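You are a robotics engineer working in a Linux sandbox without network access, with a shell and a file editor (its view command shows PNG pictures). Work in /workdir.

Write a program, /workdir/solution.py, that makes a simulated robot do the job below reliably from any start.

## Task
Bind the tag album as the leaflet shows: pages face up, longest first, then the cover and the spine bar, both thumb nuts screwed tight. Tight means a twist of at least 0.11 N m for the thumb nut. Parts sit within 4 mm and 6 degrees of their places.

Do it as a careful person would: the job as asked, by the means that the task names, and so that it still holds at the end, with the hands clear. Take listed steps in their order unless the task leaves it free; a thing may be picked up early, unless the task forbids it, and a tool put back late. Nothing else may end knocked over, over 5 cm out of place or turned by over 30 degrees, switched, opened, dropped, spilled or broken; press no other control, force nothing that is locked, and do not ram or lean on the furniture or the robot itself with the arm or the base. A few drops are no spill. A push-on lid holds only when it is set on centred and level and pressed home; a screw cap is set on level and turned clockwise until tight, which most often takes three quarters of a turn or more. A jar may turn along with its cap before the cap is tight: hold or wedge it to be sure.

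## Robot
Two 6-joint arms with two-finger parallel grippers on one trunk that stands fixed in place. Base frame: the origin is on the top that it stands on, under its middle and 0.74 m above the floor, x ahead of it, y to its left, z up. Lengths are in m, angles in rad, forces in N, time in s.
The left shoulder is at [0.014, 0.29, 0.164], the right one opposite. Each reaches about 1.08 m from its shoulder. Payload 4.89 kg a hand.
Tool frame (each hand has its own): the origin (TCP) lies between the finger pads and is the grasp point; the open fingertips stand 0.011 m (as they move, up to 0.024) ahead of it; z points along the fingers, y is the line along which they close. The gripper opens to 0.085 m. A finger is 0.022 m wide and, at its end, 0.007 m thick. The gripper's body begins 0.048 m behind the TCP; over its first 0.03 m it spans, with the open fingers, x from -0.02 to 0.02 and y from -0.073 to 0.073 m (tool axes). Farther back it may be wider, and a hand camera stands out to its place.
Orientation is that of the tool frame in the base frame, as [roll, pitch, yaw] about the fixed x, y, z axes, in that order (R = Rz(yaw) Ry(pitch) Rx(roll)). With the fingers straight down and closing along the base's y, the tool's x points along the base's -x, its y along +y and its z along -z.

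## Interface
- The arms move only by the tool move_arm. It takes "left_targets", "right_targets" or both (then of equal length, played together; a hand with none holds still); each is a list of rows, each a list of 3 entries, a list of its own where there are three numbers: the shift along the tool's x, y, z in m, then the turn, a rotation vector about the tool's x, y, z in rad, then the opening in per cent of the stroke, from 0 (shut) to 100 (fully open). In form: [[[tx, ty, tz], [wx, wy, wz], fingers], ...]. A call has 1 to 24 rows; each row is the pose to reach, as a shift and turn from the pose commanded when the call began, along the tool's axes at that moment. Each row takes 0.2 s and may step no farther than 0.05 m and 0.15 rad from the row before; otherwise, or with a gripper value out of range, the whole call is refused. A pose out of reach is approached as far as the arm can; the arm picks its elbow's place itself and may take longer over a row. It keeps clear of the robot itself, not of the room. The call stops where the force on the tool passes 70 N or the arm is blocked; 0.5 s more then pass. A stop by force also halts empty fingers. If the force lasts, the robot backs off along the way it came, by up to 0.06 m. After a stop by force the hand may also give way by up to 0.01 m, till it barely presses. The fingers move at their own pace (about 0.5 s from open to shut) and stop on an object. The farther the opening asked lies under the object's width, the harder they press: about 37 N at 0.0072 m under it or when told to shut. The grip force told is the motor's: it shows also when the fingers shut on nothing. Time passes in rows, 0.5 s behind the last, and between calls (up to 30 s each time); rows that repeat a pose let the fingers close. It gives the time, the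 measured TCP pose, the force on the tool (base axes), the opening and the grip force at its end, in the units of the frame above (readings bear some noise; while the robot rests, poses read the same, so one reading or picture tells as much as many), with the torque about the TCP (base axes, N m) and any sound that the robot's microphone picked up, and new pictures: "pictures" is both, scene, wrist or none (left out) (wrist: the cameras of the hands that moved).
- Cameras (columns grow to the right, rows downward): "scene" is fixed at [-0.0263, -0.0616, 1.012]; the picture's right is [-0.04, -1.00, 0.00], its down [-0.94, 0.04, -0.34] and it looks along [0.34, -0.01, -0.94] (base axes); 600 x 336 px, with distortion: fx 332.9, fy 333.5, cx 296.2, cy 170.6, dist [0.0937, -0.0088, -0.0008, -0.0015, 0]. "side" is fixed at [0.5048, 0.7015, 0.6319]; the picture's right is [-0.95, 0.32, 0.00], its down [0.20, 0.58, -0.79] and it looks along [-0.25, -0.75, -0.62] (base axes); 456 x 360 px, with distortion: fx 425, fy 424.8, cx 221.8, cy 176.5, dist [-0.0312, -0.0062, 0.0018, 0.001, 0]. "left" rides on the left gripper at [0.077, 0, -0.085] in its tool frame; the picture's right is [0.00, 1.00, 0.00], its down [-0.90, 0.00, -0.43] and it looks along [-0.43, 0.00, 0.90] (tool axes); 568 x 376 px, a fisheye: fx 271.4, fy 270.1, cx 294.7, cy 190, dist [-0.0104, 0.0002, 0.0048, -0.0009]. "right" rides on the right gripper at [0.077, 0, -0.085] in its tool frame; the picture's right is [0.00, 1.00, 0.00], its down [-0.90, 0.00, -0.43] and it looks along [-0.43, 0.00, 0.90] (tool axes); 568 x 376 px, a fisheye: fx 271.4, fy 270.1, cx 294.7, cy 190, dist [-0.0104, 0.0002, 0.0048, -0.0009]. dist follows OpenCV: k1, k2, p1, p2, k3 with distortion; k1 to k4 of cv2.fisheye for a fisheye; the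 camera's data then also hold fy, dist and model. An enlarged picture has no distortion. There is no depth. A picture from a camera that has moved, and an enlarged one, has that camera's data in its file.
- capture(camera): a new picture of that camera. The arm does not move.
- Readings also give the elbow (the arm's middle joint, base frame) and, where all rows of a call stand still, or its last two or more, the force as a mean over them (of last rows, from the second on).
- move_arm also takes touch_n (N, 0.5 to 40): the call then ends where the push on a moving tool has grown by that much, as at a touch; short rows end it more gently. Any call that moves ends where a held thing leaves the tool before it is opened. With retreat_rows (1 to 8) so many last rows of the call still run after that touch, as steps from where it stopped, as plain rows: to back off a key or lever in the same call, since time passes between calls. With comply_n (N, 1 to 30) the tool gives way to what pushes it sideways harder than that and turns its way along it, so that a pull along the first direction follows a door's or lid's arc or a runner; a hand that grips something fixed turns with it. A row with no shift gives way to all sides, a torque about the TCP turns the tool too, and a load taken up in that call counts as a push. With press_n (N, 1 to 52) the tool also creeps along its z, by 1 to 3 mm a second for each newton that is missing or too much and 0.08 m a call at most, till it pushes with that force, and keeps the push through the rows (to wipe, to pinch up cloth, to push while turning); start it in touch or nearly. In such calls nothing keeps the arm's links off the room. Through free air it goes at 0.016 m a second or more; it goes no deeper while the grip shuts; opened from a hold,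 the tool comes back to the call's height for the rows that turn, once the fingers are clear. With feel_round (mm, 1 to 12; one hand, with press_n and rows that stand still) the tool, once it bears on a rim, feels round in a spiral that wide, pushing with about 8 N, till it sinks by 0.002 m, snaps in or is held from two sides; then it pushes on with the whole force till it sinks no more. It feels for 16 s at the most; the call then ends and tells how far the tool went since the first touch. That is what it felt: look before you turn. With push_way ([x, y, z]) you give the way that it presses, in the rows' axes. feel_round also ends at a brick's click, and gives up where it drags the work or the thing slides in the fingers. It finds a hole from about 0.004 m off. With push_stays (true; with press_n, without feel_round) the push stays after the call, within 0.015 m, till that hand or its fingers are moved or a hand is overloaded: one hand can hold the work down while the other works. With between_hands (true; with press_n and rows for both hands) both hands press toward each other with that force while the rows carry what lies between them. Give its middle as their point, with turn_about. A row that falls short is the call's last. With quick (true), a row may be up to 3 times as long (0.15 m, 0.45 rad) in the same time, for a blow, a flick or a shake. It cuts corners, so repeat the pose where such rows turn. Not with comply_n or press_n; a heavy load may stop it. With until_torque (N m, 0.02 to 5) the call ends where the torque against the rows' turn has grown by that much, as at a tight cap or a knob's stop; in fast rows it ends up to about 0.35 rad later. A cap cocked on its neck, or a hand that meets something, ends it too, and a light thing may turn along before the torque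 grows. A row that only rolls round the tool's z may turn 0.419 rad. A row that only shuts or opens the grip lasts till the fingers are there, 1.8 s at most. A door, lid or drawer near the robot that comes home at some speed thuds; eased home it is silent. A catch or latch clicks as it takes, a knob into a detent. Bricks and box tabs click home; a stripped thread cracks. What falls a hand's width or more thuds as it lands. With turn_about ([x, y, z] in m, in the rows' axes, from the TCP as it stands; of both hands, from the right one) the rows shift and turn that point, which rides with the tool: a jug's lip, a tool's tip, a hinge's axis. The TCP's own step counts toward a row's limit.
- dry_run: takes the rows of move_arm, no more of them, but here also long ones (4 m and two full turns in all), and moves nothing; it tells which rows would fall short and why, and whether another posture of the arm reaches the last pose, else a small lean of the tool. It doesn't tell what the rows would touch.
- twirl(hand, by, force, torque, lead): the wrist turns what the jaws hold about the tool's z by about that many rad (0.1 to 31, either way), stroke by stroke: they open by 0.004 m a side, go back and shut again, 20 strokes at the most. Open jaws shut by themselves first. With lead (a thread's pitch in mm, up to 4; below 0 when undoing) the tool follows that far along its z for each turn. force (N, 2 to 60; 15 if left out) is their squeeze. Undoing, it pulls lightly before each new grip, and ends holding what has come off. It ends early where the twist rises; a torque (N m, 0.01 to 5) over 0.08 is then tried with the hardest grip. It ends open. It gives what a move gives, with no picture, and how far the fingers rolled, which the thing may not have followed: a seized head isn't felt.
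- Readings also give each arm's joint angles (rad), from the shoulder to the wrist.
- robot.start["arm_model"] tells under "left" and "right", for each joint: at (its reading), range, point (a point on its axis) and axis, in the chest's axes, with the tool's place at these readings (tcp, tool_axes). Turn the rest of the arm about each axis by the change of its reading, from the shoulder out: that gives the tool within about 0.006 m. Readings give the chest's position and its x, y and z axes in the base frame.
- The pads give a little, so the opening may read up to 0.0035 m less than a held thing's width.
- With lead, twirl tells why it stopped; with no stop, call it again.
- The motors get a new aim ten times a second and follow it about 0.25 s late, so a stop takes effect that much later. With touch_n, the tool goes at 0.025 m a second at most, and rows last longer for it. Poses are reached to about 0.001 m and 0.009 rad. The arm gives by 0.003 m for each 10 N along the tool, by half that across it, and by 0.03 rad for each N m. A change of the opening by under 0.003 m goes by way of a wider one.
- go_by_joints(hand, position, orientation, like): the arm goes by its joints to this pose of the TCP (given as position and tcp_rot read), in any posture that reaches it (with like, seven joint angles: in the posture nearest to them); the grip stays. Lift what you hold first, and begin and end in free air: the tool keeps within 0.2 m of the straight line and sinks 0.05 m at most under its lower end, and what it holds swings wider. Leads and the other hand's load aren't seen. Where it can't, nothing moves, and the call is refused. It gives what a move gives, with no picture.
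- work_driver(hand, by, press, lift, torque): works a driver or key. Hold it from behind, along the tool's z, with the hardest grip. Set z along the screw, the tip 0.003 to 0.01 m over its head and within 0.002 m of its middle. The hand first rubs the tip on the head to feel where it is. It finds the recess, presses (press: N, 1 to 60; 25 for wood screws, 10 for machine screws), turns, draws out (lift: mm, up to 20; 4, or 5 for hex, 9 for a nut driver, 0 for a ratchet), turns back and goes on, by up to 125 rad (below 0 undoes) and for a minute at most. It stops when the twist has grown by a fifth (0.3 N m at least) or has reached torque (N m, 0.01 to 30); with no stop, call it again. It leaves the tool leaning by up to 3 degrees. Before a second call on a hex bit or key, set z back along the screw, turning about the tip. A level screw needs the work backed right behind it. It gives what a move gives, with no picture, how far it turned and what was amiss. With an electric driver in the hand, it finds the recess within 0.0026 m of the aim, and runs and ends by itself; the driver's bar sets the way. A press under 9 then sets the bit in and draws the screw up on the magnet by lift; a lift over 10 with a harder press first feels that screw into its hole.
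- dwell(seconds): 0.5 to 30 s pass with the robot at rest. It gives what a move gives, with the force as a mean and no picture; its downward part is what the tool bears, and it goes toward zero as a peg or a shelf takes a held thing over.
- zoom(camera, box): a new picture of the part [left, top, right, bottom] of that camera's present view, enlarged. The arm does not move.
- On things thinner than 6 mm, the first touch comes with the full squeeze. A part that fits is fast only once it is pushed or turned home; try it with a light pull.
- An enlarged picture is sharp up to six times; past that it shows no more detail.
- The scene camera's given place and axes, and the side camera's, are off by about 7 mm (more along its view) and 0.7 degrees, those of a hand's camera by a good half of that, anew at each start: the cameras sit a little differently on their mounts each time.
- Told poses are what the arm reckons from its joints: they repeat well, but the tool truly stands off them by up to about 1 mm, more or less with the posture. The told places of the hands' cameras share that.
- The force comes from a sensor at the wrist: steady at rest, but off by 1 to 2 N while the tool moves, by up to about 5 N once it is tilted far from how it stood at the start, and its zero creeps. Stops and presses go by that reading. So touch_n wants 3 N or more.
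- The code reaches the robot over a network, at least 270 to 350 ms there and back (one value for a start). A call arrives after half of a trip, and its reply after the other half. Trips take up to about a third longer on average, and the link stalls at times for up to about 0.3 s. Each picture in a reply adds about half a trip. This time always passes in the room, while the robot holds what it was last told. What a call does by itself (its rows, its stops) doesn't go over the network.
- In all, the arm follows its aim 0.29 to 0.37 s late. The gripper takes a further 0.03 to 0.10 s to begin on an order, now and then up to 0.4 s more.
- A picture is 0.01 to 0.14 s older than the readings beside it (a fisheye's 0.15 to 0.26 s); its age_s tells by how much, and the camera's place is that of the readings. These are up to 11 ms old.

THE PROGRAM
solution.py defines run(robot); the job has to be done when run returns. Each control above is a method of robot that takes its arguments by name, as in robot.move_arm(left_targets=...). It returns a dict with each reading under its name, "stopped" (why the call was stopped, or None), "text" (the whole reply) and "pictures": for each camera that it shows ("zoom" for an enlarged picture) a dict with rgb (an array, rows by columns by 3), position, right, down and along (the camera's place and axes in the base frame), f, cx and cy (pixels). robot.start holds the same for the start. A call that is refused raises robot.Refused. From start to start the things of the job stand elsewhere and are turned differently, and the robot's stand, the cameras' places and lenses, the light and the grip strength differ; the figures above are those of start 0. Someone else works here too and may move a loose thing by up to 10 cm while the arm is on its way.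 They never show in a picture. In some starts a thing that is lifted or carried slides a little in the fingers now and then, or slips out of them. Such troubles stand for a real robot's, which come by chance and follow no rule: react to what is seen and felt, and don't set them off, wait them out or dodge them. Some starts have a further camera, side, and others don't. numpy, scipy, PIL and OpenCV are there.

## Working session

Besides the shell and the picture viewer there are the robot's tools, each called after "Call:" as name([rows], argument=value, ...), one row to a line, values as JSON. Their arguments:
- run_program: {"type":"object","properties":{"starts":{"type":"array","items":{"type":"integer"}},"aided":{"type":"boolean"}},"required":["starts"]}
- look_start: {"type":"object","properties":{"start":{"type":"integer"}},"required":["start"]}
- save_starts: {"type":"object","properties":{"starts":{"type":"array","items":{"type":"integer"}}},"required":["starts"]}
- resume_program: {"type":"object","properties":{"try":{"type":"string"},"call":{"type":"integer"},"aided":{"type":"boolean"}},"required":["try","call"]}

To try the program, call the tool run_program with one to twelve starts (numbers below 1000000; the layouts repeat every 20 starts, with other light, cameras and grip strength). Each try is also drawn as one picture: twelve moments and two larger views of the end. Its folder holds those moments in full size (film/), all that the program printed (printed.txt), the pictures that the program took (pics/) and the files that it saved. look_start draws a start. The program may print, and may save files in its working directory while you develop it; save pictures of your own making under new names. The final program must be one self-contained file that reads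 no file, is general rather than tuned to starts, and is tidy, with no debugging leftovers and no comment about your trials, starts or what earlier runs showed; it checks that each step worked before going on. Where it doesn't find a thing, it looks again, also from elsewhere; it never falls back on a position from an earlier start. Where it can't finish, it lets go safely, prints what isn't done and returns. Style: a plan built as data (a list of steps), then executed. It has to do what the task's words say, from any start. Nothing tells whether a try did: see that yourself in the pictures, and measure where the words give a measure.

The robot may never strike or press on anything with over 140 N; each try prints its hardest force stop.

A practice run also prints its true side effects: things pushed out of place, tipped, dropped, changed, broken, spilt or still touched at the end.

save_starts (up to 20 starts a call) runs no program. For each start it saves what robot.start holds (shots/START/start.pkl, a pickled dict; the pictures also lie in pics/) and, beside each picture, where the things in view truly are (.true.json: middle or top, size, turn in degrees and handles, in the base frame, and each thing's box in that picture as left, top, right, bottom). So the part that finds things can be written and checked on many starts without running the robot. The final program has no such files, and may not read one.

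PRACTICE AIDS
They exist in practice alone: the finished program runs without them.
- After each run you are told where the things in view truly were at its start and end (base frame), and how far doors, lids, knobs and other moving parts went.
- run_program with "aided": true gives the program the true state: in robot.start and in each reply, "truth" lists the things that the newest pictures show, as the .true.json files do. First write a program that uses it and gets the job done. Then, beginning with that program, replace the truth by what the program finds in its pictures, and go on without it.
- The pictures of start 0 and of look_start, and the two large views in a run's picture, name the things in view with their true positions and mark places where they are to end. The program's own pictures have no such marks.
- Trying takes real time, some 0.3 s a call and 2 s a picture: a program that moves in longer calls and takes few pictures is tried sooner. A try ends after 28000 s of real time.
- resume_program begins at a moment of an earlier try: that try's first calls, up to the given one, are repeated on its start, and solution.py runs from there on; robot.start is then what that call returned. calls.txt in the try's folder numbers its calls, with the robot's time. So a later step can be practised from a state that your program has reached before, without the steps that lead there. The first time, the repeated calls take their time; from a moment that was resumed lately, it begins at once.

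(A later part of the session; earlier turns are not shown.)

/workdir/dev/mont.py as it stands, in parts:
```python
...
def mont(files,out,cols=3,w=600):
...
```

```bash
cd /workdir && ls && ls dev runs && cat dev/p1_geometry.py && cat dev/p3_hand.py
```

```text
dev
pics
runs
shots
solution.py
start0
truth.txt
dev:
base.py
cam.py
collect.py
mont.py
p1_geometry.py
p3_hand.py

runs:
002_start6
003_start0
004_start0
005_start0
006_start0
007_start0
008_start0
009_start0
010_start0
011_start10
011_start6
"""Binds the tag album: the pages longest first, the cover, the spine bar and two thumb nuts.

One hand does the work while the other waits high above it. The working hand's camera is first
calibrated on a page. Every part is then measured by fitting a model of its edges to enlarged
pictures: where it lies, again in the fingers, and once more where it has been put.
"""
from dataclasses import dataclass, field

import cv2
import numpy as np
from scipy.optimize import least_squares
from scipy.spatial.transform import Rotation

MM = 0.001
UP = np.array([0.0, 0.0, 1.0])


# ---------------------------------------------------------------- geometry

def unit(vector):
    return vector / np.linalg.norm(vector, axis=-1, keepdims=True)


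def turn(rotvec):
    return Rotation.from_rotvec(rotvec).as_matrix()


def rotvec(matrix):
    return Rotation.from_matrix(matrix).as_rotvec()


def swing(start, end):
    """The shortest rotation that takes one unit vector to another."""
    axis = np.cross(start, end)
    size = np.linalg.norm(axis)
    if size < 1e-9:
        return np.eye(3) if start @ end > 0 else turn([np.pi, 0, 0])
    return turn(axis / size * np.arctan2(size, start @ end))


def way(heading):
    return np.array([np.cos(heading), np.sin(heading), 0.0])


def heading_of(vector):
    return float(np.arctan2(vector[1], vector[0]))


def fingers_down(heading):
    """Tool axes with the fingers straight down and the camera's side toward the heading."""
    x = way(heading)
    return np.column_stack([x, np.cross(-UP, x), -UP])


@dataclass
class Pose:
    p: np.ndarray
    R: np.ndarray

    def __matmul__(self, other):
        return Pose(self.at(other.p), self.R @ other.R)

    def at(self, points):
        return np.asarray(points, float) @ self.R.T + self.p

    def inverse(self):
        return Pose(-self.R.T @ self.p, self.R.T)

    def shifted(self, shift):
        return Pose(self.p + shift, self.R)

    def at_height(self, z):
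        return Pose(np.array([self.p[0], self.p[1], z]), self.R)

    def nudged(self, change):
        """Shifted and turned along its own axes by a six-vector."""
        return self @ Pose(np.asarray(change[:3], float), turn(change[3:]))

    @property
    def tilt(self):
        return float(np.arccos(np.clip(self.R[2, 2], -1, 1)))

    @property
    def heading(self):
        return heading_of(self.R[:, 0])


def level(position, heading):
    return Pose(np.array(position, float), turn(UP * heading))


ORIGIN = level([0, 0, 0], 0)


# ---------------------------------------------------------------- pictures

class View:
    """A picture with its camera; `error` is how the camera truly sits against its told pose."""

    def __init__(self, picture, error=ORIGIN, tool=None):
        self.data = picture
        self.rgb = picture["rgb"]
        axes = np.column_stack([picture[key] for key in ("right", "down", "along")])
        self.told = Pose(np.array(picture["position"], float), turn(rotvec(axes)))
        self.camera = self.told @ error
        self.tool = tool

    def project(self, points, camera=None):
        local = (camera or self.camera).inverse().at(points)
        flat = local[..., :2]
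        if self.data.get("model") == "fisheye":
            radius = np.linalg.norm(flat, axis=-1, keepdims=True) + 1e-12
            angle = np.arctan2(radius, local[..., 2:])
            bend = 1 + sum(k * angle ** (2 * n + 2) for n, k in enumerate(self.data["dist"]))
            flat = flat / radius * angle * bend
        else:
            flat = flat / np.maximum(local[..., 2:], 1e-3)
        f = self.data["f"]
        return flat * [f, self.data.get("fy", f)] + [self.data["cx"], self.data["cy"]]

    def holds(self, pixels, margin=2):
        height, width = self.rgb.shape[:2]
        return np.all((pixels >= margin) & (pixels < [width - margin, height - margin]), axis=-1)


# ---------------------------------------------------------------- the arms

STROKE = 0.085
WRIST_OFFSET = 0.133      # the wrist stands this far beside the arm's plane
ROLL_MARGIN = 0.3         # kept off the ends of the last joint's range
TRANSIT = 0.095           # a TCP height at which fingers and load clear the album


class Trouble(Exception):
    """A step did not work out."""


class Slipped(Trouble):
    """The part left the fingers."""


def tip_depth(opening):
    """How far the fingertips stand ahead of the TCP at this opening."""
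    return float(np.sqrt(0.0572 ** 2 - (opening / 2 - 0.0053) ** 2) - 0.033)


class Hand:
    """One arm with its gripper and camera. `aim` follows the pose that is commanded."""

    def __init__(self, robot, name, readings):
        self.robot, self.name, self.readings = robot, name, readings
        self.side = 1 if name == "left" else -1
        self.base = np.array(robot.start["arm_model"][name]["point"][0][:2])
        self.aim = self.pose
        self.opening = min(self.width, STROKE)
        self.holding = False
        self.camera_error = ORIGIN
        self.calibrated = False
        self.lens = None

    # readings

    def reading(self, key):
        return np.array(self.readings[f"{self.name}_{key}"], float)

    @property
    def pose(self):
        return Pose(self.reading("position"), Rotation.from_euler("xyz", self.reading("tcp_rot")).as_matrix())

    @property
    def width(self):
        return float(self.reading("width"))

    def call(self, control, **arguments):
        reply = getattr(self.robot, control)(**arguments)
        self.readings.update(reply)
        return reply

    # paths

    def roll_and_lean(self, pose):
        """Splits the tool's axes into a heading, counted within the wrist's range, and a lean."""
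        lean = swing(-UP, pose.R[:, 2])
        out = pose.p[:2] - 0.14 * pose.R[:2, 2] - self.base
        plane = heading_of(out) + self.side * np.arcsin(min(1, WRIST_OFFSET / np.linalg.norm(out)))
        return plane, (heading_of(lean.T @ pose.R[:, 0]) - plane) % (2 * np.pi), rotvec(lean)

    def can_roll_to(self, pose):
        return ROLL_MARGIN < self.roll_and_lean(pose)[1] < 2 * np.pi - ROLL_MARGIN

    def arc(self, start, end, step):
        """Poses round the arm's base from start to end, rolling the way that the wrist can."""
        ends = []
        for pose in (start, end):
            plane, roll, lean = self.roll_and_lean(pose)
            out = pose.p[:2] - self.base
            ends.append(np.r_[np.linalg.norm(out), heading_of(out), pose.p[2], plane + roll, lean])
        span = ends[1] - ends[0]
        length = np.linalg.norm([span[0], span[1] * max(ends[0][0], ends[1][0]), span[2]])
        count = int(max(length / step, (abs(span[3]) + np.linalg.norm(span[4:])) / 0.14)) + 1
        poses = []
        for share in np.linspace(0, 1, count + 1)[1:]:
            radius, bearing, z, heading, *lean = ends[0] + share * span
            position = np.r_[self.base, z] + radius * way(bearing)
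            poses.append(Pose(position, turn(lean) @ fingers_down(heading)))
        return poses

    def rows(self, poses):
        back = self.aim.inverse()
        fingers = float(np.clip(100 * self.opening / STROKE, 0, 100))
        return [[rel.p.tolist(), rotvec(rel.R).tolist(), fingers] for rel in (back @ pose for pose in poses)]

    def reaches(self, *stations):
        """Whether the arm can go up to the transit height and then through these poses."""
        if not all(self.can_roll_to(pose) for pose in stations):
            return False
        start = self.aim.at_height(max(self.aim.p[2], TRANSIT))
        path = self.arc(start, stations[0], 0.04)
        path = [start] + path[::-(len(path) // 12 + 1)][::-1] + list(stations[1:])
        reply = self.robot.dry_run(**{f"{self.name}_targets": self.rows(path)})
        return "fall short" not in reply["text"]

    # motion

    def play(self, poses, **options):
        """Runs through the poses and tells why the arm stopped early, if it did."""
        for first in range(0, len(poses), 24):
            batch = poses[first:first + 24]
            went = np.linalg.norm(batch[-1].p - self.aim.p) > 2 * MM
            targets = {f"{self.name}_targets": self.rows(batch)}
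            stopped = self.call("move_arm", **targets, pictures="none", **options)["stopped"]
            off = batch[-1].inverse() @ self.pose
            if stopped or np.linalg.norm(off.p) > 2.5 * MM:
                self.aim = self.pose
            else:
                self.aim = batch[-1].nudged(0.25 * went * np.r_[off.p, rotvec(off.R)])
            if self.holding and self.width < self.holding - 2.5 * MM:
                self.holding = False
                raise Slipped("the part slipped out of the fingers")
            if stopped:
                return stopped
        return None

    def line(self, end, step=0.03, rest=0, **options):
        span = self.aim.inverse() @ end
        change = np.r_[span.p, rotvec(span.R)]
        count = int(max(np.linalg.norm(change[:3]) / step, np.linalg.norm(change[3:]) / 0.13)) + 1
        poses = [self.aim.nudged(change * share) for share in np.linspace(0, 1, count + 1)[1:]]
        return self.play(poses + poses[-1:] * rest, **options)

    def arrived(self, end, stopped):
        if stopped or np.linalg.norm(self.pose.p - end.p) > 4 * MM:
            raise Trouble(f"the {self.name} hand did not get to {end.p.round(3)}: {stopped or 'out of reach'}")

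    def move(self, end, **options):
        self.arrived(end, self.line(end, **options))

    def rise(self, z=TRANSIT):
        if self.pose.p[2] < z - 2 * MM:
            self.move(self.aim.at_height(z))

    def travel(self, end):
        """Goes up, over and down to a pose, and comes to rest there."""
        if np.linalg.norm((end.p - self.aim.p)[:2]) > 0.03:
            self.rise()
            over = end.at_height(max(end.p[2], TRANSIT))
        else:
            over = end
        path = self.arc(self.aim, over, 0.03 if self.holding else 0.04)
        self.arrived(over, self.play(path + path[-1:]))
        if over.p[2] > end.p[2]:
            self.move(end, rest=1)

    def set_fingers(self, opening):
        self.opening = opening
        self.play([self.aim] * 3)

    # camera

    def snapshot(self):
        reply = self.call("capture", camera=self.name)
        view = View(reply["pictures"][self.name], self.camera_error, self.pose)
        self.lens = self.lens or (view, self.pose.inverse() @ view.told)
        return view

    def look(self, points, margin):
        """An enlarged picture of these points and of a margin round them."""
        if not self.lens:
            self.snapshot()
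        whole, mount = self.lens
        corners = np.array([[x, y, 0] for x in (-margin, margin) for y in (-margin, margin)])
        region = (np.reshape(points, (-1, 1, 3)) + corners).reshape(-1, 3)
        pixels = whole.project(region, self.pose @ mount @ self.camera_error)
        size = np.array(whole.rgb.shape[1::-1])
        low = np.clip(pixels.min(axis=0), 0, size - 40)
        high = np.clip(pixels.max(axis=0), low + 40, size)
        reply = self.call("zoom", camera=self.name, box=[int(v) for v in np.r_[low, high]])
        return View(reply["pictures"]["zoom"], self.camera_error, self.pose)
```

```bash
cd /workdir && cat dev/collect.py && cat dev/mont.py && ls runs/011_start6 runs/011_start10 && nproc && free -g
```

```text
import pickle
def run(robot):
    L=dict(robot.start); log=[]
    left,h=Hand(robot,'left',L),Hand(robot,'right',L)
    def keep(tag,v):
        d={k:x for k,x in v.data.items() if k!='rgb'}
        log.append(dict(tag=tag,pic=d,png=cv2.imencode('.png',v.rgb)[1],tool=(v.tool.p,v.tool.R),truth=L.get('truth'),width=h.width))
        return v
    def things(name,size=None): return [t for t in L['truth'] if t['name']==name and (size is None or t['size'][0]==size)]
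    def st(tag,t): print(tag,round(L['clock']),[(x['centre'],x['yaw'],x['tilt']) for x in t],'tcp',h.pose.p,'w',h.width,L['right_gripper_force'])
    T=robot.start['truth']
    try:
        back=np.array(things('tag album board')[0]['centre'])+[-0.03,0,0]
        post=np.array([back[0],back[1]+0.073,0.054])
        parts=sorted([t for t in T if t['name'] in('album page','album cover')],key=lambda t:-t['size'][0])+things('spine bar')
        nuts=things('thumb nut')
        left.move(Pose(np.r_[left.aim.p[0]-0.04,left.aim.p[1],0.38],fingers_down(np.pi)))
        left.travel(Pose(np.array([0.45,0.2,0.55]),fingers_down(np.pi)))
        h.move(Pose(np.r_[h.aim.p[0]-0.04,h.aim.p[1],0.35],fingers_down(np.pi)))
        D=fingers_down(np.pi/2)
        h.travel(Pose(np.array([0.36,-0.2,0.3]),fingers_down(np.pi*0.75)))
        def survey(tag,ys):
            for y in ys:
                h.travel(Pose(np.array([0.32,y,0.2]),D)); keep(tag+'_native',h.snapshot())
                keep(tag,h.look([[0.06,y-0.1,0.01],[0.54,y+0.16,0.01]],0))
        survey('survey',(-0.2,-0.03,0.14,0.31))
        c=np.array(parts[6]['centre'])
        for k,(hd,z,lean) in enumerate([(0.5,0.085,0),(1,0.085,0),(1.5,0.085,0),(1.5,0.09,0.4),(0.5,0.09,0.4),(0.5,0.15,0)]):
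            R=fingers_down(hd*np.pi); R=R@turn([0,lean,0])
            h.travel(Pose(np.r_[c[:2],z],R)); keep('calib',h.look([c+[0.028,0.05,0],c-[0.028,0.05,0],c+[-0.028,0.05,0],c-[-0.028,0.05,0]],0.012))
            st('calib',things('album cover'))
        h.travel(Pose(post+[0,-0.06,0.04],D)); keep('back',h.look([back,post,back-[0,0.085,0]],0.04)); keep('posts',h.look([post],0.03))
        for i,t in enumerate(parts):
            bar=t['name']=='spine bar'; Ln=0.02 if bar else t['size'][0]; off=0 if bar else Ln/2-0.012
            me=lambda: things(t['name'],t['size'][0])
            pose=lambda t: level(t['centre'],np.radians(t['yaw'])+np.pi)
            P=pose(t)
            for attempt in range(3):
              try:
                h.opening=0.085
                h.travel(Pose(np.r_[P.p[:2],TRANSIT],fingers_down(P.heading)))
                box=lambda P:P.at([[x*Ln/2,y*0.028,0] for x in(-1,1) for y in(-1,1)])
                keep(f'high{i}',h.look(box(P),0.03)); st(f'high{i}',me())
                if not me(): keep('lost',h.snapshot()); st('lost',me())
                Q=pose(me()[0])
                if np.linalg.norm(Q.p-P.p)>0.005: print('MOVED'); P=Q; continue
                G=fingers_down(P.heading)
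                h.opening=0.065
                h.move(Pose(P.p+[0,0,0.035],G),rest=1); keep(f'low{i}',h.look(box(P),0.01)); st(f'low{i}',me())
                Q=pose(me()[0])
                if np.linalg.norm(Q.p-P.p)>0.005: print('MOVED low'); P=Q; h.rise(); continue
                zg=P.p[2]-0.006+tip_depth(0.056)
                s=h.line(Pose(np.r_[P.p[:2],zg],G),step=0.005,touch_n=4)
                if s: print('  stop',s[:60],h.pose.p)
                h.set_fingers(0.050); h.holding=h.width
                held=h.pose.inverse()@P
                h.rise(); keep(f'held{i}',h.look(box(h.pose@held),0.008)); st(f'held{i}',me())
                tgt=Pose(np.array([post[0],post[1]-off,zg-P.p[2]+0.06]),D)
                h.travel(tgt); keep(f'over{i}',h.look(box(h.pose@held),0.008)); st(f'over{i}',me())
                Q=pose(me()[0]); err=np.array([post[0],post[1]-off,0.06])-Q.p
                if np.linalg.norm(err)>0.0016:
                    print('SLID',err); tgt=tgt.shifted(err); h.move(tgt)
                seat=0.016+0.004*i
                s=h.line(tgt.shifted([0,0,seat-0.06+0.002]),step=0.004,touch_n=6); print('  down',h.pose.p[2]-tgt.p[2]+0.06-seat,(s or '')[:50])
                h.holding=False; h.set_fingers(0.066); h.rise()
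                h.move(Pose(post+[0,-0.055,0.041],D),rest=1)
                keep(f'placed{i}',h.look([post,post+[0,-0.085,seat-0.054]],0.035)); st(f'placed{i}',me())
                break
              except Trouble as e:
                print('TROUBLE',e,L['text'][-500:]); h.holding=False
                keep('lost',h.snapshot()); st('lost',me()); h.opening=0.085; h.rise(0.15); keep('lost',h.snapshot()); st('lost',me())
                if not me() or me()[0]['tilt']>3: return
                P=pose(me()[0])
        h.opening=0.085
        survey('nutsurvey',(0.31,0.14,-0.03,-0.2))
        for i,t in enumerate(nuts):
            c=np.array(t['centre']); n=0
            for hd in (0.5,1,1.5,2,0.75,1.25,1.75):
                P=Pose(np.r_[c[:2],TRANSIT],fingers_down(hd*np.pi))
                if n<3 and h.reaches(P,P.at_height(0.065)):
                    h.opening=0.06
                    h.travel(P)
                    if n==0: keep('nuthigh',h.look([c],0.06))
                    h.move(P.at_height(0.065),rest=1); keep('nut',h.look([c],0.022)); st('nut',things('thumb nut')); n+=1; h.rise()
            if t['tilt']>3: continue
            for hd in (0.5,1,1.5,2,0.75,1.25,1.75,1.9):
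                P=Pose(np.r_[c[:2],TRANSIT],fingers_down(hd*np.pi)); zg=c[2]-0.004+tip_depth(0.018)
                h.opening=0.028
                if h.reaches(P,P.at_height(zg)):
                    h.travel(P); h.move(P.at_height(zg+0.02)); s=h.line(P.at_height(zg),step=0.004,touch_n=4); print(s)
                    h.set_fingers(0.011); h.holding=h.width; st('grip',[])
                    h.rise(0.1); keep('nutheld',h.look([h.pose.at([0,0,0.02])],0.018)); st('nutheld',things('thumb nut'))
                    p=post+[-0.018+0.036*i,0,0]
                    h.travel(Pose(p+[0,-0.025,0.032],D)); keep('nutover',h.look([p,h.pose.at([0,0,0.02])],0.016)); st('nutover',things('thumb nut'))
                    h.move(Pose(p+[0,0,0.032],D)); s=h.line(Pose(p+[0,0,0.018],D),step=0.002,touch_n=4); st('seat',[])
                    h.holding=False; h.set_fingers(0.028); keep('nutset',h.look([p],0.025)); st('nutset',things('thumb nut')); h.rise(0.11)
                    break
    finally:
        pickle.dump(log,open('log.pkl','wb'))
import sys,cv2,numpy as np,os
def mont(files,out,cols=3,w=600):
    ims=[]
    for f in files:
        im=cv2.imread(f) if isinstance(f,str) else f
        h=int(im.shape[0]*w/im.shape[1]); im=cv2.resize(im,(w,h),interpolation=cv2.INTER_CUBIC if w>im.shape[1] else cv2.INTER_AREA)
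        if isinstance(f,str): cv2.putText(im,os.path.basename(f)[:-4],(4,16),0,0.55,(0,0,255),2)
        ims.append(im)
    rows=[]
    for i in range(0,len(ims),cols):
        r=ims[i:i+cols]; H=max(x.shape[0] for x in r)
        r=[np.pad(x,((0,H-x.shape[0]),(0,0),(0,0))) for x in r]+[np.zeros((H,w,3),np.uint8)]*(cols-len(r))
        rows.append(np.hstack(r))
    cv2.imwrite(out,np.vstack(rows))
if __name__=='__main__':
    mont(sys.argv[4:],sys.argv[1],int(sys.argv[2]),int(sys.argv[3]))
runs/011_start10:
calls.txt
film
film.png
log.pkl
pics
printed.txt
solution.py

runs/011_start6:
calls.txt
film
film.png
log.pkl
pics
printed.txt
solution.py
2
               total        used        free      shared  buff/cache   available
Mem:               3           0           3           0           0           3
Swap:              0           0           0
```

```bash
cd /workdir && cut -c1-260 runs/011_start6/printed.txt; echo ======; cut -c1-400 runs/011_start10/printed.txt
```

```text
calib 25 [([0.44, 0.095, 0.019], -90.0, 0)] tcp [0.4399 0.0947 0.0849] w 0.0851 0.0
calib 30 [([0.44, 0.095, 0.019], -90.0, 0)] tcp [0.4396 0.0947 0.0848] w 0.0851 0.0
calib 34 [([0.44, 0.095, 0.019], -90.0, 0)] tcp [0.4395 0.0948 0.0846] w 0.0851 0.1
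calib 36 [([0.44, 0.095, 0.019], -90.0, 0)] tcp [0.4398 0.0953 0.0908] w 0.0851 0.1
calib 45 [([0.44, 0.095, 0.019], -90.0, 0)] tcp [0.4397 0.0953 0.0901] w 0.0851 0.0
calib 47 [([0.44, 0.095, 0.019], -90.0, 0)] tcp [0.4396 0.0955 0.1499] w 0.0851 0.1
high0 55 [([0.255, -0.12, 0.019], -90.0, 0)] tcp [ 0.2552 -0.1194  0.095 ] w 0.0851 0.0
low0 57 [([0.255, -0.12, 0.019], -90.0, 0)] tcp [ 0.2543 -0.12    0.0539] w 0.0651 0.1
held0 63 [([0.255, -0.12, 0.082], -90.0, 0)] tcp [ 0.2552 -0.1199  0.0956] w 0.0559 18.3
over0 68 [([0.325, 0.1, 0.06], -90.0, 0)] tcp [0.3246 0.1    0.0735] w 0.0559 18.3
  down 0.0030971429348840077 
placed0 76 [([0.325, 0.1, 0.016], -90.0, 0)] tcp [0.325  0.1129 0.0947] w 0.0659 0.0
high1 79 [([0.355, 0.31, 0.019], -90.0, 0)] tcp [0.3554 0.3099 0.0944] w 0.0847 0.1
low1 81 [([0.355, 0.31, 0.019], -90.0, 0)] tcp [0.3557 0.3096 0.0539] w 0.0648 0.0
held1 87 [([0.356, 0.31, 0.081], -90.0, 1)] tcp [0.3554 0.3101 0.0947] w 0.0559 19.2
over1 92 [([0.326, 0.105, 0.059], -90.0, 1)] tcp [0.3251 0.1053 0.0737] w 0.0559 19.1
  down 0.0035971429348840116 
placed1 100 [([0.326, 0.105, 0.02], -90.0, 0)] tcp [0.325  0.1128 0.0941] w 0.0659 0.0
high2 103 [([0.455, -0.12, 0.019], -90.0, 0)] tcp [ 0.4547 -0.1207  0.0945] w 0.0847 0.1
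low2 105 [([0.455, -0.12, 0.019], -90.0, 0)] tcp [ 0.4543 -0.1206  0.0539] w 0.0648 0.2
held2 111 [([0.455, -0.12, 0.082], -90.0, 0)] tcp [ 0.455  -0.1201  0.0949] w 0.0559 18.4
over2 116 [([0.326, 0.111, 0.057], -90.0, 1)] tcp [0.3253 0.1102 0.0733] w 0.0559 19.4
SLID [-0.001 -0.001  0.003]
  down 0.001797142934884019 
placed2 126 [([0.325, 0.11, 0.024], -90.0, 0)] tcp [0.3251 0.1128 0.0945] w 0.0659 0.1
high3 129 [([0.255, 0.31, 0.019], -90.0, 0)] tcp [0.255  0.3105 0.0948] w 0.0851 0.0
low3 131 [([0.255, 0.31, 0.019], -90.0, 0)] tcp [0.2553 0.3105 0.054 ] w 0.0651 0.1
held3 137 [([0.255, 0.31, 0.081], -90.0, 0)] tcp [0.2551 0.3101 0.0948] w 0.0559 18.8
over3 141 [([0.326, 0.114, 0.06], -90.0, 0)] tcp [0.3252 0.1151 0.0739] w 0.0559 19.1
  down 0.003197142934884007 
placed3 149 [([0.325, 0.115, 0.028], -90.0, 0)] tcp [0.3248 0.1129 0.0943] w 0.0659 0.1
high4 152 [([0.355, -0.12, 0.019], -90.0, 0)] tcp [ 0.3551 -0.1202  0.0947] w 0.0847 0.2
low4 154 [([0.355, -0.12, 0.019], -90.0, 0)] tcp [ 0.3546 -0.1203  0.0544] w 0.0648 0.0
held4 160 [([0.355, -0.12, 0.081], -90.0, 0)] tcp [ 0.3545 -0.1201  0.0947] w 0.0559 18.6
over4 165 [([0.325, 0.12, 0.06], -90.0, 0)] tcp [0.3253 0.1202 0.0735] w 0.0559 18.9
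  down 0.002897142934884009 
placed4 173 [([0.326, 0.12, 0.032], -90.0, 0)] tcp [0.325  0.113  0.0948] w 0.0659 0.0
high5 176 [([0.455, 0.31, 0.019], -90.0, 0)] tcp [0.455  0.3094 0.0949] w 0.0847 0.0
low5 178 [([0.455, 0.31, 0.019], -90.0, 0)] tcp [0.4547 0.31   0.054 ] w 0.0648 0.0
held5 184 [([0.456, 0.31, 0.082], -90.0, 1)] tcp [0.4554 0.3099 0.095 ] w 0.0559 18.7
over5 188 [([0.326, 0.125, 0.061], -90.0, 1)] tcp [0.3257 0.1246 0.074 ] w 0.0559 18.7
  down 0.009897142934884008 stopped in row 6 (right hand): the force on the to
placed5 196 [([0.326, 0.125, 0.036], -90.0, 0)] tcp [0.3244 0.113  0.0948] w 0.0659 0.0
high6 198 [([0.44, 0.095, 0.019], -90.0, 0)] tcp [0.4399 0.0945 0.0944] w 0.0847 0.0
low6 200 [([0.44, 0.095, 0.019], -90.0, 0)] tcp [0.4394 0.0944 0.0543] w 0.0648 0.0
held6 206 [([0.44, 0.095, 0.082], -90.0, 1)] tcp [0.4397 0.0947 0.095 ] w 0.0559 19.0
over6 210 [([0.325, 0.13, 0.06], -90.0, 1)] tcp [0.3252 0.1298 0.0733] w 0.0559 18.9
  down 0.00269714293488401 
placed6 218 [([0.326, 0.131, 0.04], -90.0, 0)] tcp [0.3248 0.1133 0.0949] w 0.0659 0.1
high7 222 [([0.245, 0.145, 0.019], 0.0, 0)] tcp [0.2445 0.1451 0.0945] w 0.0847 0.0
low7 224 [([0.245, 0.145, 0.019], 0.0, 0)] tcp [0.2448 0.1452 0.0541] w 0.0648 0.1
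held7 230 [([0.245, 0.145, 0.081], 0.0, 1)] tcp [0.2448 0.1452 0.0952] w 0.0559 18.8
over7 236 [([0.325, 0.168, 0.06], -90.0, 1)] tcp [0.3243 0.168  0.073 ] w 0.0559 18.9
  down 0.002897142934884016 
placed7 243 [([0.325, 0.169, 0.044], -90.0, 0)] tcp [0.3253 0.113  0.0945] w 0.0662 0.0
nut 264 [([0.156, 0.169, 0.007], -85.0, 0), ([0.185, -0.011, 0.01], -40.0, 33)] tcp [0.1556 0.1686 0.0653] w 0.0603 0.0
None
grip 275 [] tcp [0.1556 0.1687 0.0274] w 0.0181 22.4
nutheld 277 [([0.156, 0.169, 0.08], -84.0, 0), ([0.185, -0.011, 0.01], -40.0, 33)] tcp [0.1555 0.1688 0.1003] w 0.0181 22.1
nutover 281 [([0.308, 0.143, 0.065], -85.0, 0), ([0.185, -0.011, 0.01], -40.0, 33)] tcp [0.3071 0.1429 0.0856] w 0.0181 22.1
seat 285 [] tcp [0.3073 0.1683 0.078 ] w 0.0181 22.1
nutset 287 [([0.307, 0.169, 0.058], -85.0, 0), ([0.185, -0.011, 0.01], -40.0, 33)] tcp [0.3073 0.1683 0.078 ] w 0.0281 0.1
nut 293 [([0.307, 0.169, 0.058], -85.0, 0), ([0.185, -0.011, 0.01], -40.0, 33)] tcp [ 0.1854 -0.0116  0.0648] w 0.0599 0.1
nut 301 [([0.307, 0.169, 0.058], -85.0, 0), ([0.185, -0.011, 0.01], -40.0, 33)] tcp [ 0.1851 -0.0114  0.065 ] w 0.0599 0.2
nut 308 [([0.307, 0.169, 0.058], -85.0, 0), ([0.185, -0.011, 0.01], -40.0, 33)] tcp [ 0.1852 -0.0108  0.065 ] w 0.0599 0.0
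======
calib 25 [([0.44, 0.095, 0.019], -90.0, 0)] tcp [0.4399 0.0953 0.0853] w 0.0852 0.0
calib 29 [([0.44, 0.095, 0.019], -90.0, 0)] tcp [0.44   0.0951 0.0851] w 0.0852 0.1
calib 33 [([0.44, 0.095, 0.019], -90.0, 0)] tcp [0.44   0.0952 0.0849] w 0.0852 0.1
calib 35 [([0.44, 0.095, 0.019], -90.0, 0)] tcp [0.4396 0.0948 0.0899] w 0.0852 0.0
calib 43 [([0.44, 0.095, 0.019], -90.0, 0)] tcp [0.4397 0.0952 0.0903] w 0.0852 0.0
calib 46 [([0.44, 0.095, 0.019], -90.0, 0)] tcp [0.4401 0.0947 0.1499] w 0.0852 0.0
high0 53 [([0.255, -0.12, 0.019], -90.0, 0)] tcp [ 0.2543 -0.1202  0.0956] w 0.0852 0.0
low0 55 [([0.255, -0.12, 0.019], -90.0, 0)] tcp [ 0.2542 -0.1201  0.0547] w 0.0652 0.1
held0 61 [([0.255, -0.12, 0.081], -90.0, 0)] tcp [ 0.255  -0.1199  0.095 ] w 0.056 19.3
over0 65 [([0.325, 0.1, 0.06], -90.0, 0)] tcp [0.3252 0.1    0.0737] w 0.056 19.3
  down 0.003997142934884013 stopped in row 11 (right hand): the force on the t
placed0 74 [([0.326, 0.1, 0.016], -90.0, 0)] tcp [0.3249 0.1124 0.0948] w 0.066 0.0
high1 77 [([0.355, 0.31, 0.019], -90.0, 0)] tcp [0.3553 0.3101 0.0956] w 0.0848 0.0
low1 79 [([0.355, 0.31, 0.019], -90.0, 0)] tcp [0.3552 0.3097 0.0546] w 0.0648 0.1
held1 85 [([0.355, 0.31, 0.082], -90.0, 0)] tcp [0.3549 0.3097 0.0955] w 0.056 22.0
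over1 89 [([0.325, 0.105, 0.06], -90.0, 0)] tcp [0.3249 0.1049 0.0736] w 0.056 21.7
  down 0.0034971429348840087 
placed1 97 [([0.325, 0.106, 0.02], -90.0, 0)] tcp [0.3252 0.113  0.0946] w 0.066 0.0
high2 100 [([0.455, -0.12, 0.019], -90.0, 0)] tcp [ 0.4545 -0.1203  0.095 ] w 0.0848 0.0
low2 103 [([0.455, -0.12, 0.019], -90.0, 0)] tcp [ 0.4542 -0.1202  0.0541] w 0.0648 0.1
held2 108 [([0.455, -0.12, 0.081], -90.0, 0)] tcp [ 0.4545 -0.1202  0.0957] w 0.056 21.3
over2 113 [([0.325, 0.11, 0.059], -90.0, 1)] tcp [0.3251 0.11   0.0733] w 0.056 21.7
  down 0.003497142934884012 
placed2 121 [([0.326, 0.11, 0.024], -90.0, 0)] tcp [0.3252 0.1129 0.0948] w 0.066 0.0
high3 124 [([0.255, 0.31, 0.019], -90.0, 0)] tcp [0.2555 0.3104 0.0943] w 0.0848 0.1
low3 126 [([0.255, 0.31, 0.019], -90.0, 0)] tcp [0.2556 0.3101 0.0538] w 0.0648 0.0
held3 132 [([0.256, 0.31, 0.082], -90.0, 1)] tcp [0.2556 0.3103 0.0951] w 0.056 19.5
over3 136 [([0.325, 0.114, 0.06], -90.0, 1)] tcp [0.3247 0.1145 0.0732] w 0.056 20.3
  down 0.00329714293488401 
placed3 144 [([0.325, 0.115, 0.028], -90.0, 0)] tcp [0.3253 0.1128 0.0947] w 0.066 0.1
high4 147 [([0.355, -0.12, 0.019], -90.0, 0)] tcp [ 0.3547 -0.1202  0.0944] w 0.0848 0.1
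low4 149 [([0.355, -0.12, 0.019], -90.0, 0)] tcp [ 0.3546 -0.1202  0.0535] w 0.0648 0.1
held4 155 [([0.355, -0.12, 0.079], -90.0, 0)] tcp [ 0.3545 -0.1203  0.0944] w 0.056 21.3
TROUBLE the part slipped out of the fingers 889]
right_position: [0.3251, 0.1199, 0.0947]
right_tcp_rot: [-3.14, -0.002, 1.57]
right_ft_force: [-0.1, -0.4, -0.1]
right_torque: [0.06, -0.02, 0.0]
right_width: 0.046
right_gripper_force: 0.0
right_joint angles: [0.888, 0.391, 0.0, 1.777, 2.168, 1.569, 2.459]
right_elbow: [0.1569, -0.2902, 0.5569]
right joints allow a turn about the tool's z of: [0.524, -5.411]
chest position: [0.0, -0.0001, 0.1639]
chest axes: [[1.0, 0.0, 0.0], [0.0, 1.0, 0.0], [0.0, 0.0, 1.0]]
head pan, tilt: [0.119, 1.096]
lost 158 [([0.325, 0.121, 0.032], -90.0, 0)] tcp [0.3251 0.1199 0.0947] w 0.046 0.0
lost 160 [([0.325, 0.121, 0.032], -90.0, 0)] tcp [0.3252 0.1201 0.1504] w 0.0852 0.2
high4 162 [([0.325, 0.121, 0.032], -90.0, 0)] tcp [0.325  0.1209 0.095 ] w 0.0852 0.0
low4 164 [([0.325, 0.121, 0.032], -90.0, 0)] tcp [0.3252 0.1212 0.0668] w 0.0652 0.1
held4 170 [([0.325, 0.12, 0.081], -90.0, 0)] tcp [0.3249 0.1208 0.0948] w 0.056 24.5
over4 172 [([0.325, 0.12, 0.061], -90.0, 0)] tcp [0.3255 0.1201 0.074 ] w 0.056 24.2
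  down 0.018197142934884017 stopped in row 5 (right hand): the force on the to
placed4 178 [([0.325, 0.12, 0.032], -90.0, 0)] tcp [0.3248 0.113  0.0952] w 0.0664 0.1
high5 181 [([0.455, 0.31, 0.019], -90.0, 0)] tcp [0.4552 0.3097 0.0949] w 0.0852 0.0
low5 183 [([0.455, 0.31, 0.019], -90.0, 0)] tcp [0.4557 0.3098 0.0544] w 0.0652 0.1
held5 189 [([0.456, 0.31, 0.081], -90.0, 1)] tcp [0.4557 0.3096 0.0944] w 0.056 21.5
TROUBLE the part slipped out of the fingers 
right_torque: [-0.01, -0.15, -0.01]
right_width: 0.0504
right_gripper_force: 0.0
right_joint angles: [0.902, 0.471, 0.0, 1.655, 2.128, 1.574, 2.475]
right_elbow: [0.174, -0.2651, 0.543]
right joints allow a turn about the tool's z of: [0.524, -5.411]
chest position: [-0.0002, -0.0003, 0.1639]
chest axes: [[1.0, -0.0003, 0.0], [0.0003, 1.0, 0.0], [0.0, 0.0, 1.0]]
head pan, tilt: [0.119, 1.096]
stopped in row 9 (right hand): the held thing left the tool; the commanded pose is now the measured one
lost 192 [([0.393, 0.169, 0.018], -90.0, 164)] tcp [0.3437 0.1542 0.0949] w 0.0504 0.0
lost 194 [([0.393, 0.169, 0.018], -90.0, 164)] tcp [0.3435 0.1545 0.1506] w 0.0852 0.0
```

View /workdir/runs/011_start10/film.png

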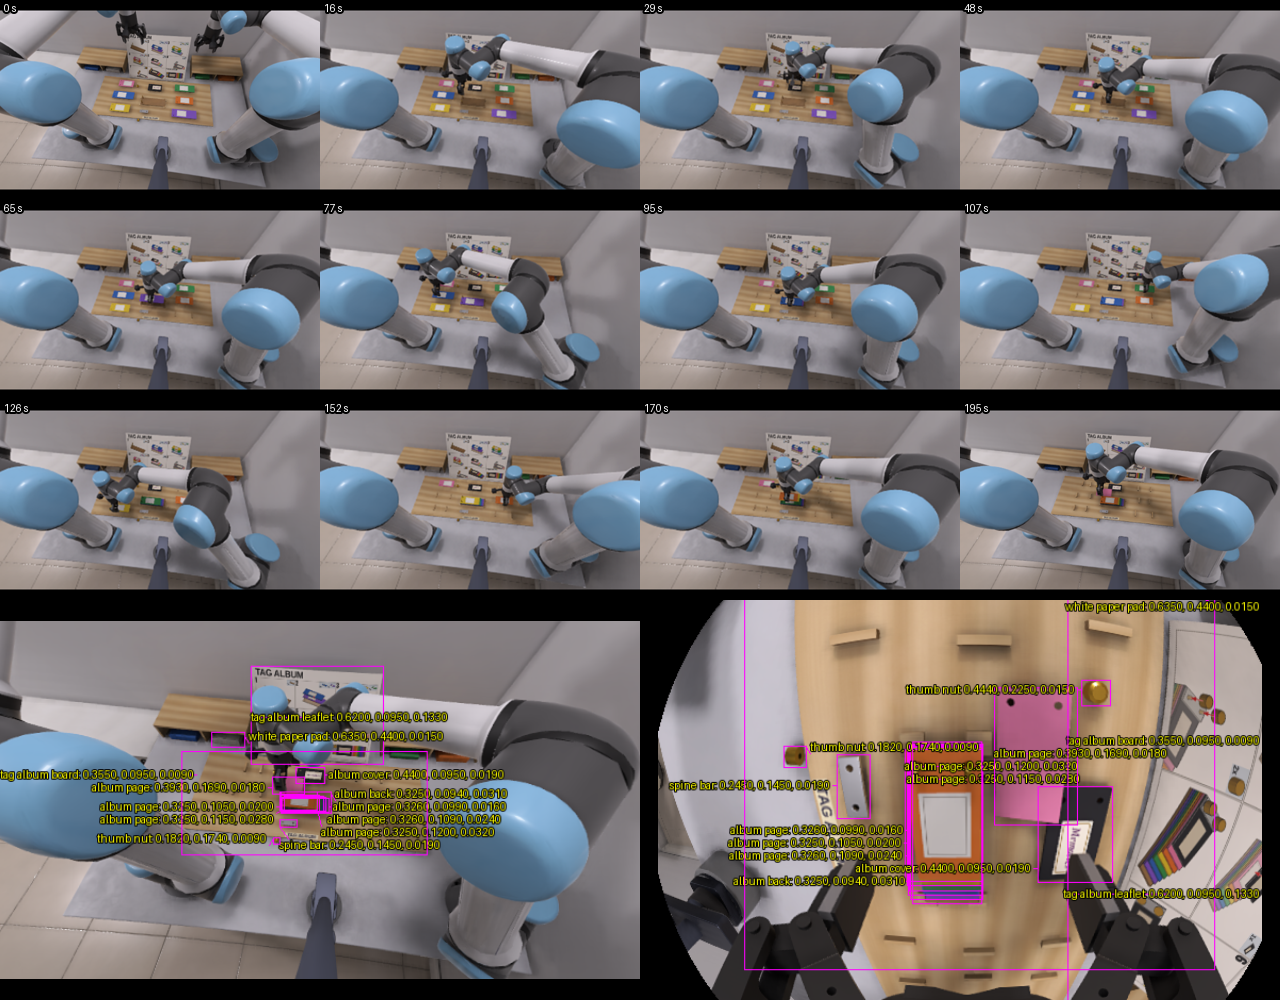

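```bash
cd /workdir && cat > dev/logs.py <<'EOF'
import pickle,cv2,numpy as np,sys
sys.path.insert(0,'/workdir/dev')
def load(run):
    L=pickle.load(open(f'/workdir/runs/{run}/log.pkl','rb'))
    for e in L:
        e['pic']['rgb']=cv2.imdecode(e['png'],1)
    return L
def bgr(e,label=True):
    im=np.ascontiguousarray(e['pic']['rgb'][...,::-1])
    if label: cv2.putText(im,e['tag'],(4,18),0,0.6,(0,0,255),2)
    return im
EOF
python3 - <<'EOF'
import sys; sys.path.insert(0,'dev')
from logs import *; from mont import mont
L=load('011_start6')
print([(i,e['tag'],e['pic']['rgb'].shape[:2],round(e['pic']['f'])) for i,e in enumerate(L)])
print({k:v for k,v in L[1]['pic'].items() if k!='rgb'})
mont([bgr(e) for e in L[:16]],'/tmp/m1.png',4,400)
L=load('011_start10')
print([(i,e['tag']) for i,e in enumerate(L)])
EOF
```

```text
[(0, 'survey_native', (376, 568), 271), (1, 'survey', (568, 568), 283), (2, 'survey_native', (376, 568), 271), (3, 'survey', (568, 568), 285), (4, 'survey_native', (376, 568), 271), (5, 'survey', (568, 568), 284), (6, 'survey_native', (376, 568), 271), (7, 'survey', (568, 568), 283), (8, 'calib', (568, 568), 822), (9, 'calib', (568, 568), 692), (10, 'calib', (568, 568), 816), (11, 'calib', (568, 568), 822), (12, 'calib', (568, 568), 816), (13, 'calib', (568, 568), 1069), (14, 'back', (568, 568), 456), (15, 'posts', (568, 568), 1006), (16, 'high0', (568, 568), 445), (17, 'low0', (568, 568), 463), (18, 'held0', (568, 568), 417), (19, 'over0', (568, 568), 417), (20, 'placed0', (568, 568), 628), (21, 'high1', (568, 568), 466), (22, 'low1', (568, 568), 491), (23, 'held1', (568, 568), 451), (24, 'over1', (568, 568), 451), (25, 'placed1', (568, 568), 616), (26, 'high2', (568, 568), 495), (27, 'low2', (568, 568), 530), (28, 'held2', (568, 568), 480), (29, 'over2',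 (568, 568), 480), (30, 'placed2', (568, 568), 608), (31, 'high3', (568, 568), 527), (32, 'low3', (568, 568), 575), (33, 'held3', (568, 568), 520), (34, 'over3', (568, 568), 520), (35, 'placed3', (568, 568), 596), (36, 'high4', (568, 568), 558), (37, 'low4', (568, 568), 620), (38, 'held4', (568, 568), 567), (39, 'over4', (568, 568), 567), (40, 'placed4', (568, 568), 592), (41, 'high5', (568, 568), 595), (42, 'low5', (568, 568), 669), (43, 'held5', (568, 568), 613), (44, 'over5', (568, 568), 613), (45, 'placed5', (568, 568), 579), (46, 'high6', (568, 568), 633), (47, 'low6', (568, 568), 731), (48, 'held6', (568, 568), 671), (49, 'over6', (568, 568), 671), (50, 'placed6', (568, 568), 575), (51, 'high7', (568, 568), 781), (52, 'low7', (568, 568), 968), (53, 'held7', (568, 568), 867), (54, 'over7', (568, 568), 867), (55, 'placed7', (568, 568), 562), (56, 'nutsurvey_native', (376, 568), 271), (57, 'nutsurvey', (568, 568), 284), (58, 'nutsurvey_native', (376, 568), 271), (59, 'nutsurvey', (568, 568), 282), (60, 'nutsurvey_native', (376, 568), 271), (61, 'nutsurvey', (568, 568), 282), (62, 'nutsurvey_native', (376, 568), 271), (63, 'nutsurvey', (568, 568), 284), (64, 'nuthigh', (568, 568), 770), (65, 'nut', (568, 568), 1947), (66, 'nutheld', (568, 568), 1835), (67, 'nutover', (568, 568), 1299), (68, 'nutset', (568, 568), 1326), (69, 'nuthigh', (568, 568), 751), (70, 'nut', (568, 568), 1894), (71, 'nut', (568, 568), 1918), (72, 'nut', (568, 568), 1894)]
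{'position': array([ 0.3198, -0.1238,  0.2841]), 'right': array([ 1.0e+00,  9.0e-04, -3.5e-03]), 'down': array([ 0.0023, -0.9017,  0.4323]), 'along': array([-0.0029, -0.4323, -0.9017]), 'f': 282.7, 'cx': 271.5, 'cy': 396.6, 'age_s': 0.203}
[(0, 'survey_native'), (1, 'survey'), (2, 'survey_native'), (3, 'survey'), (4, 'survey_native'), (5, 'survey'), (6, 'survey_native'), (7, 'survey'), (8, 'calib'), (9, 'calib'), (10, 'calib'), (11, 'calib'), (12, 'calib'), (13, 'calib'), (14, 'back'), (15, 'posts'), (16, 'high0'), (17, 'low0'), (18, 'held0'), (19, 'over0'), (20, 'placed0'), (21, 'high1'), (22, 'low1'), (23, 'held1'), (24, 'over1'), (25, 'placed1'), (26, 'high2'), (27, 'low2'), (28, 'held2'), (29, 'over2'), (30, 'placed2'), (31, 'high3'), (32, 'low3'), (33, 'held3'), (34, 'over3'), (35, 'placed3'), (36, 'high4'), (37, 'low4'), (38, 'held4'), (39, 'lost'), (40, 'lost'), (41, 'high4'), (42, 'low4'), (43, 'held4'), (44, 'over4'), (45, 'placed4'), (46, 'high5'), (47, 'low5'), (48, 'held5'), (49, 'lost'), (50, 'lost')]
```

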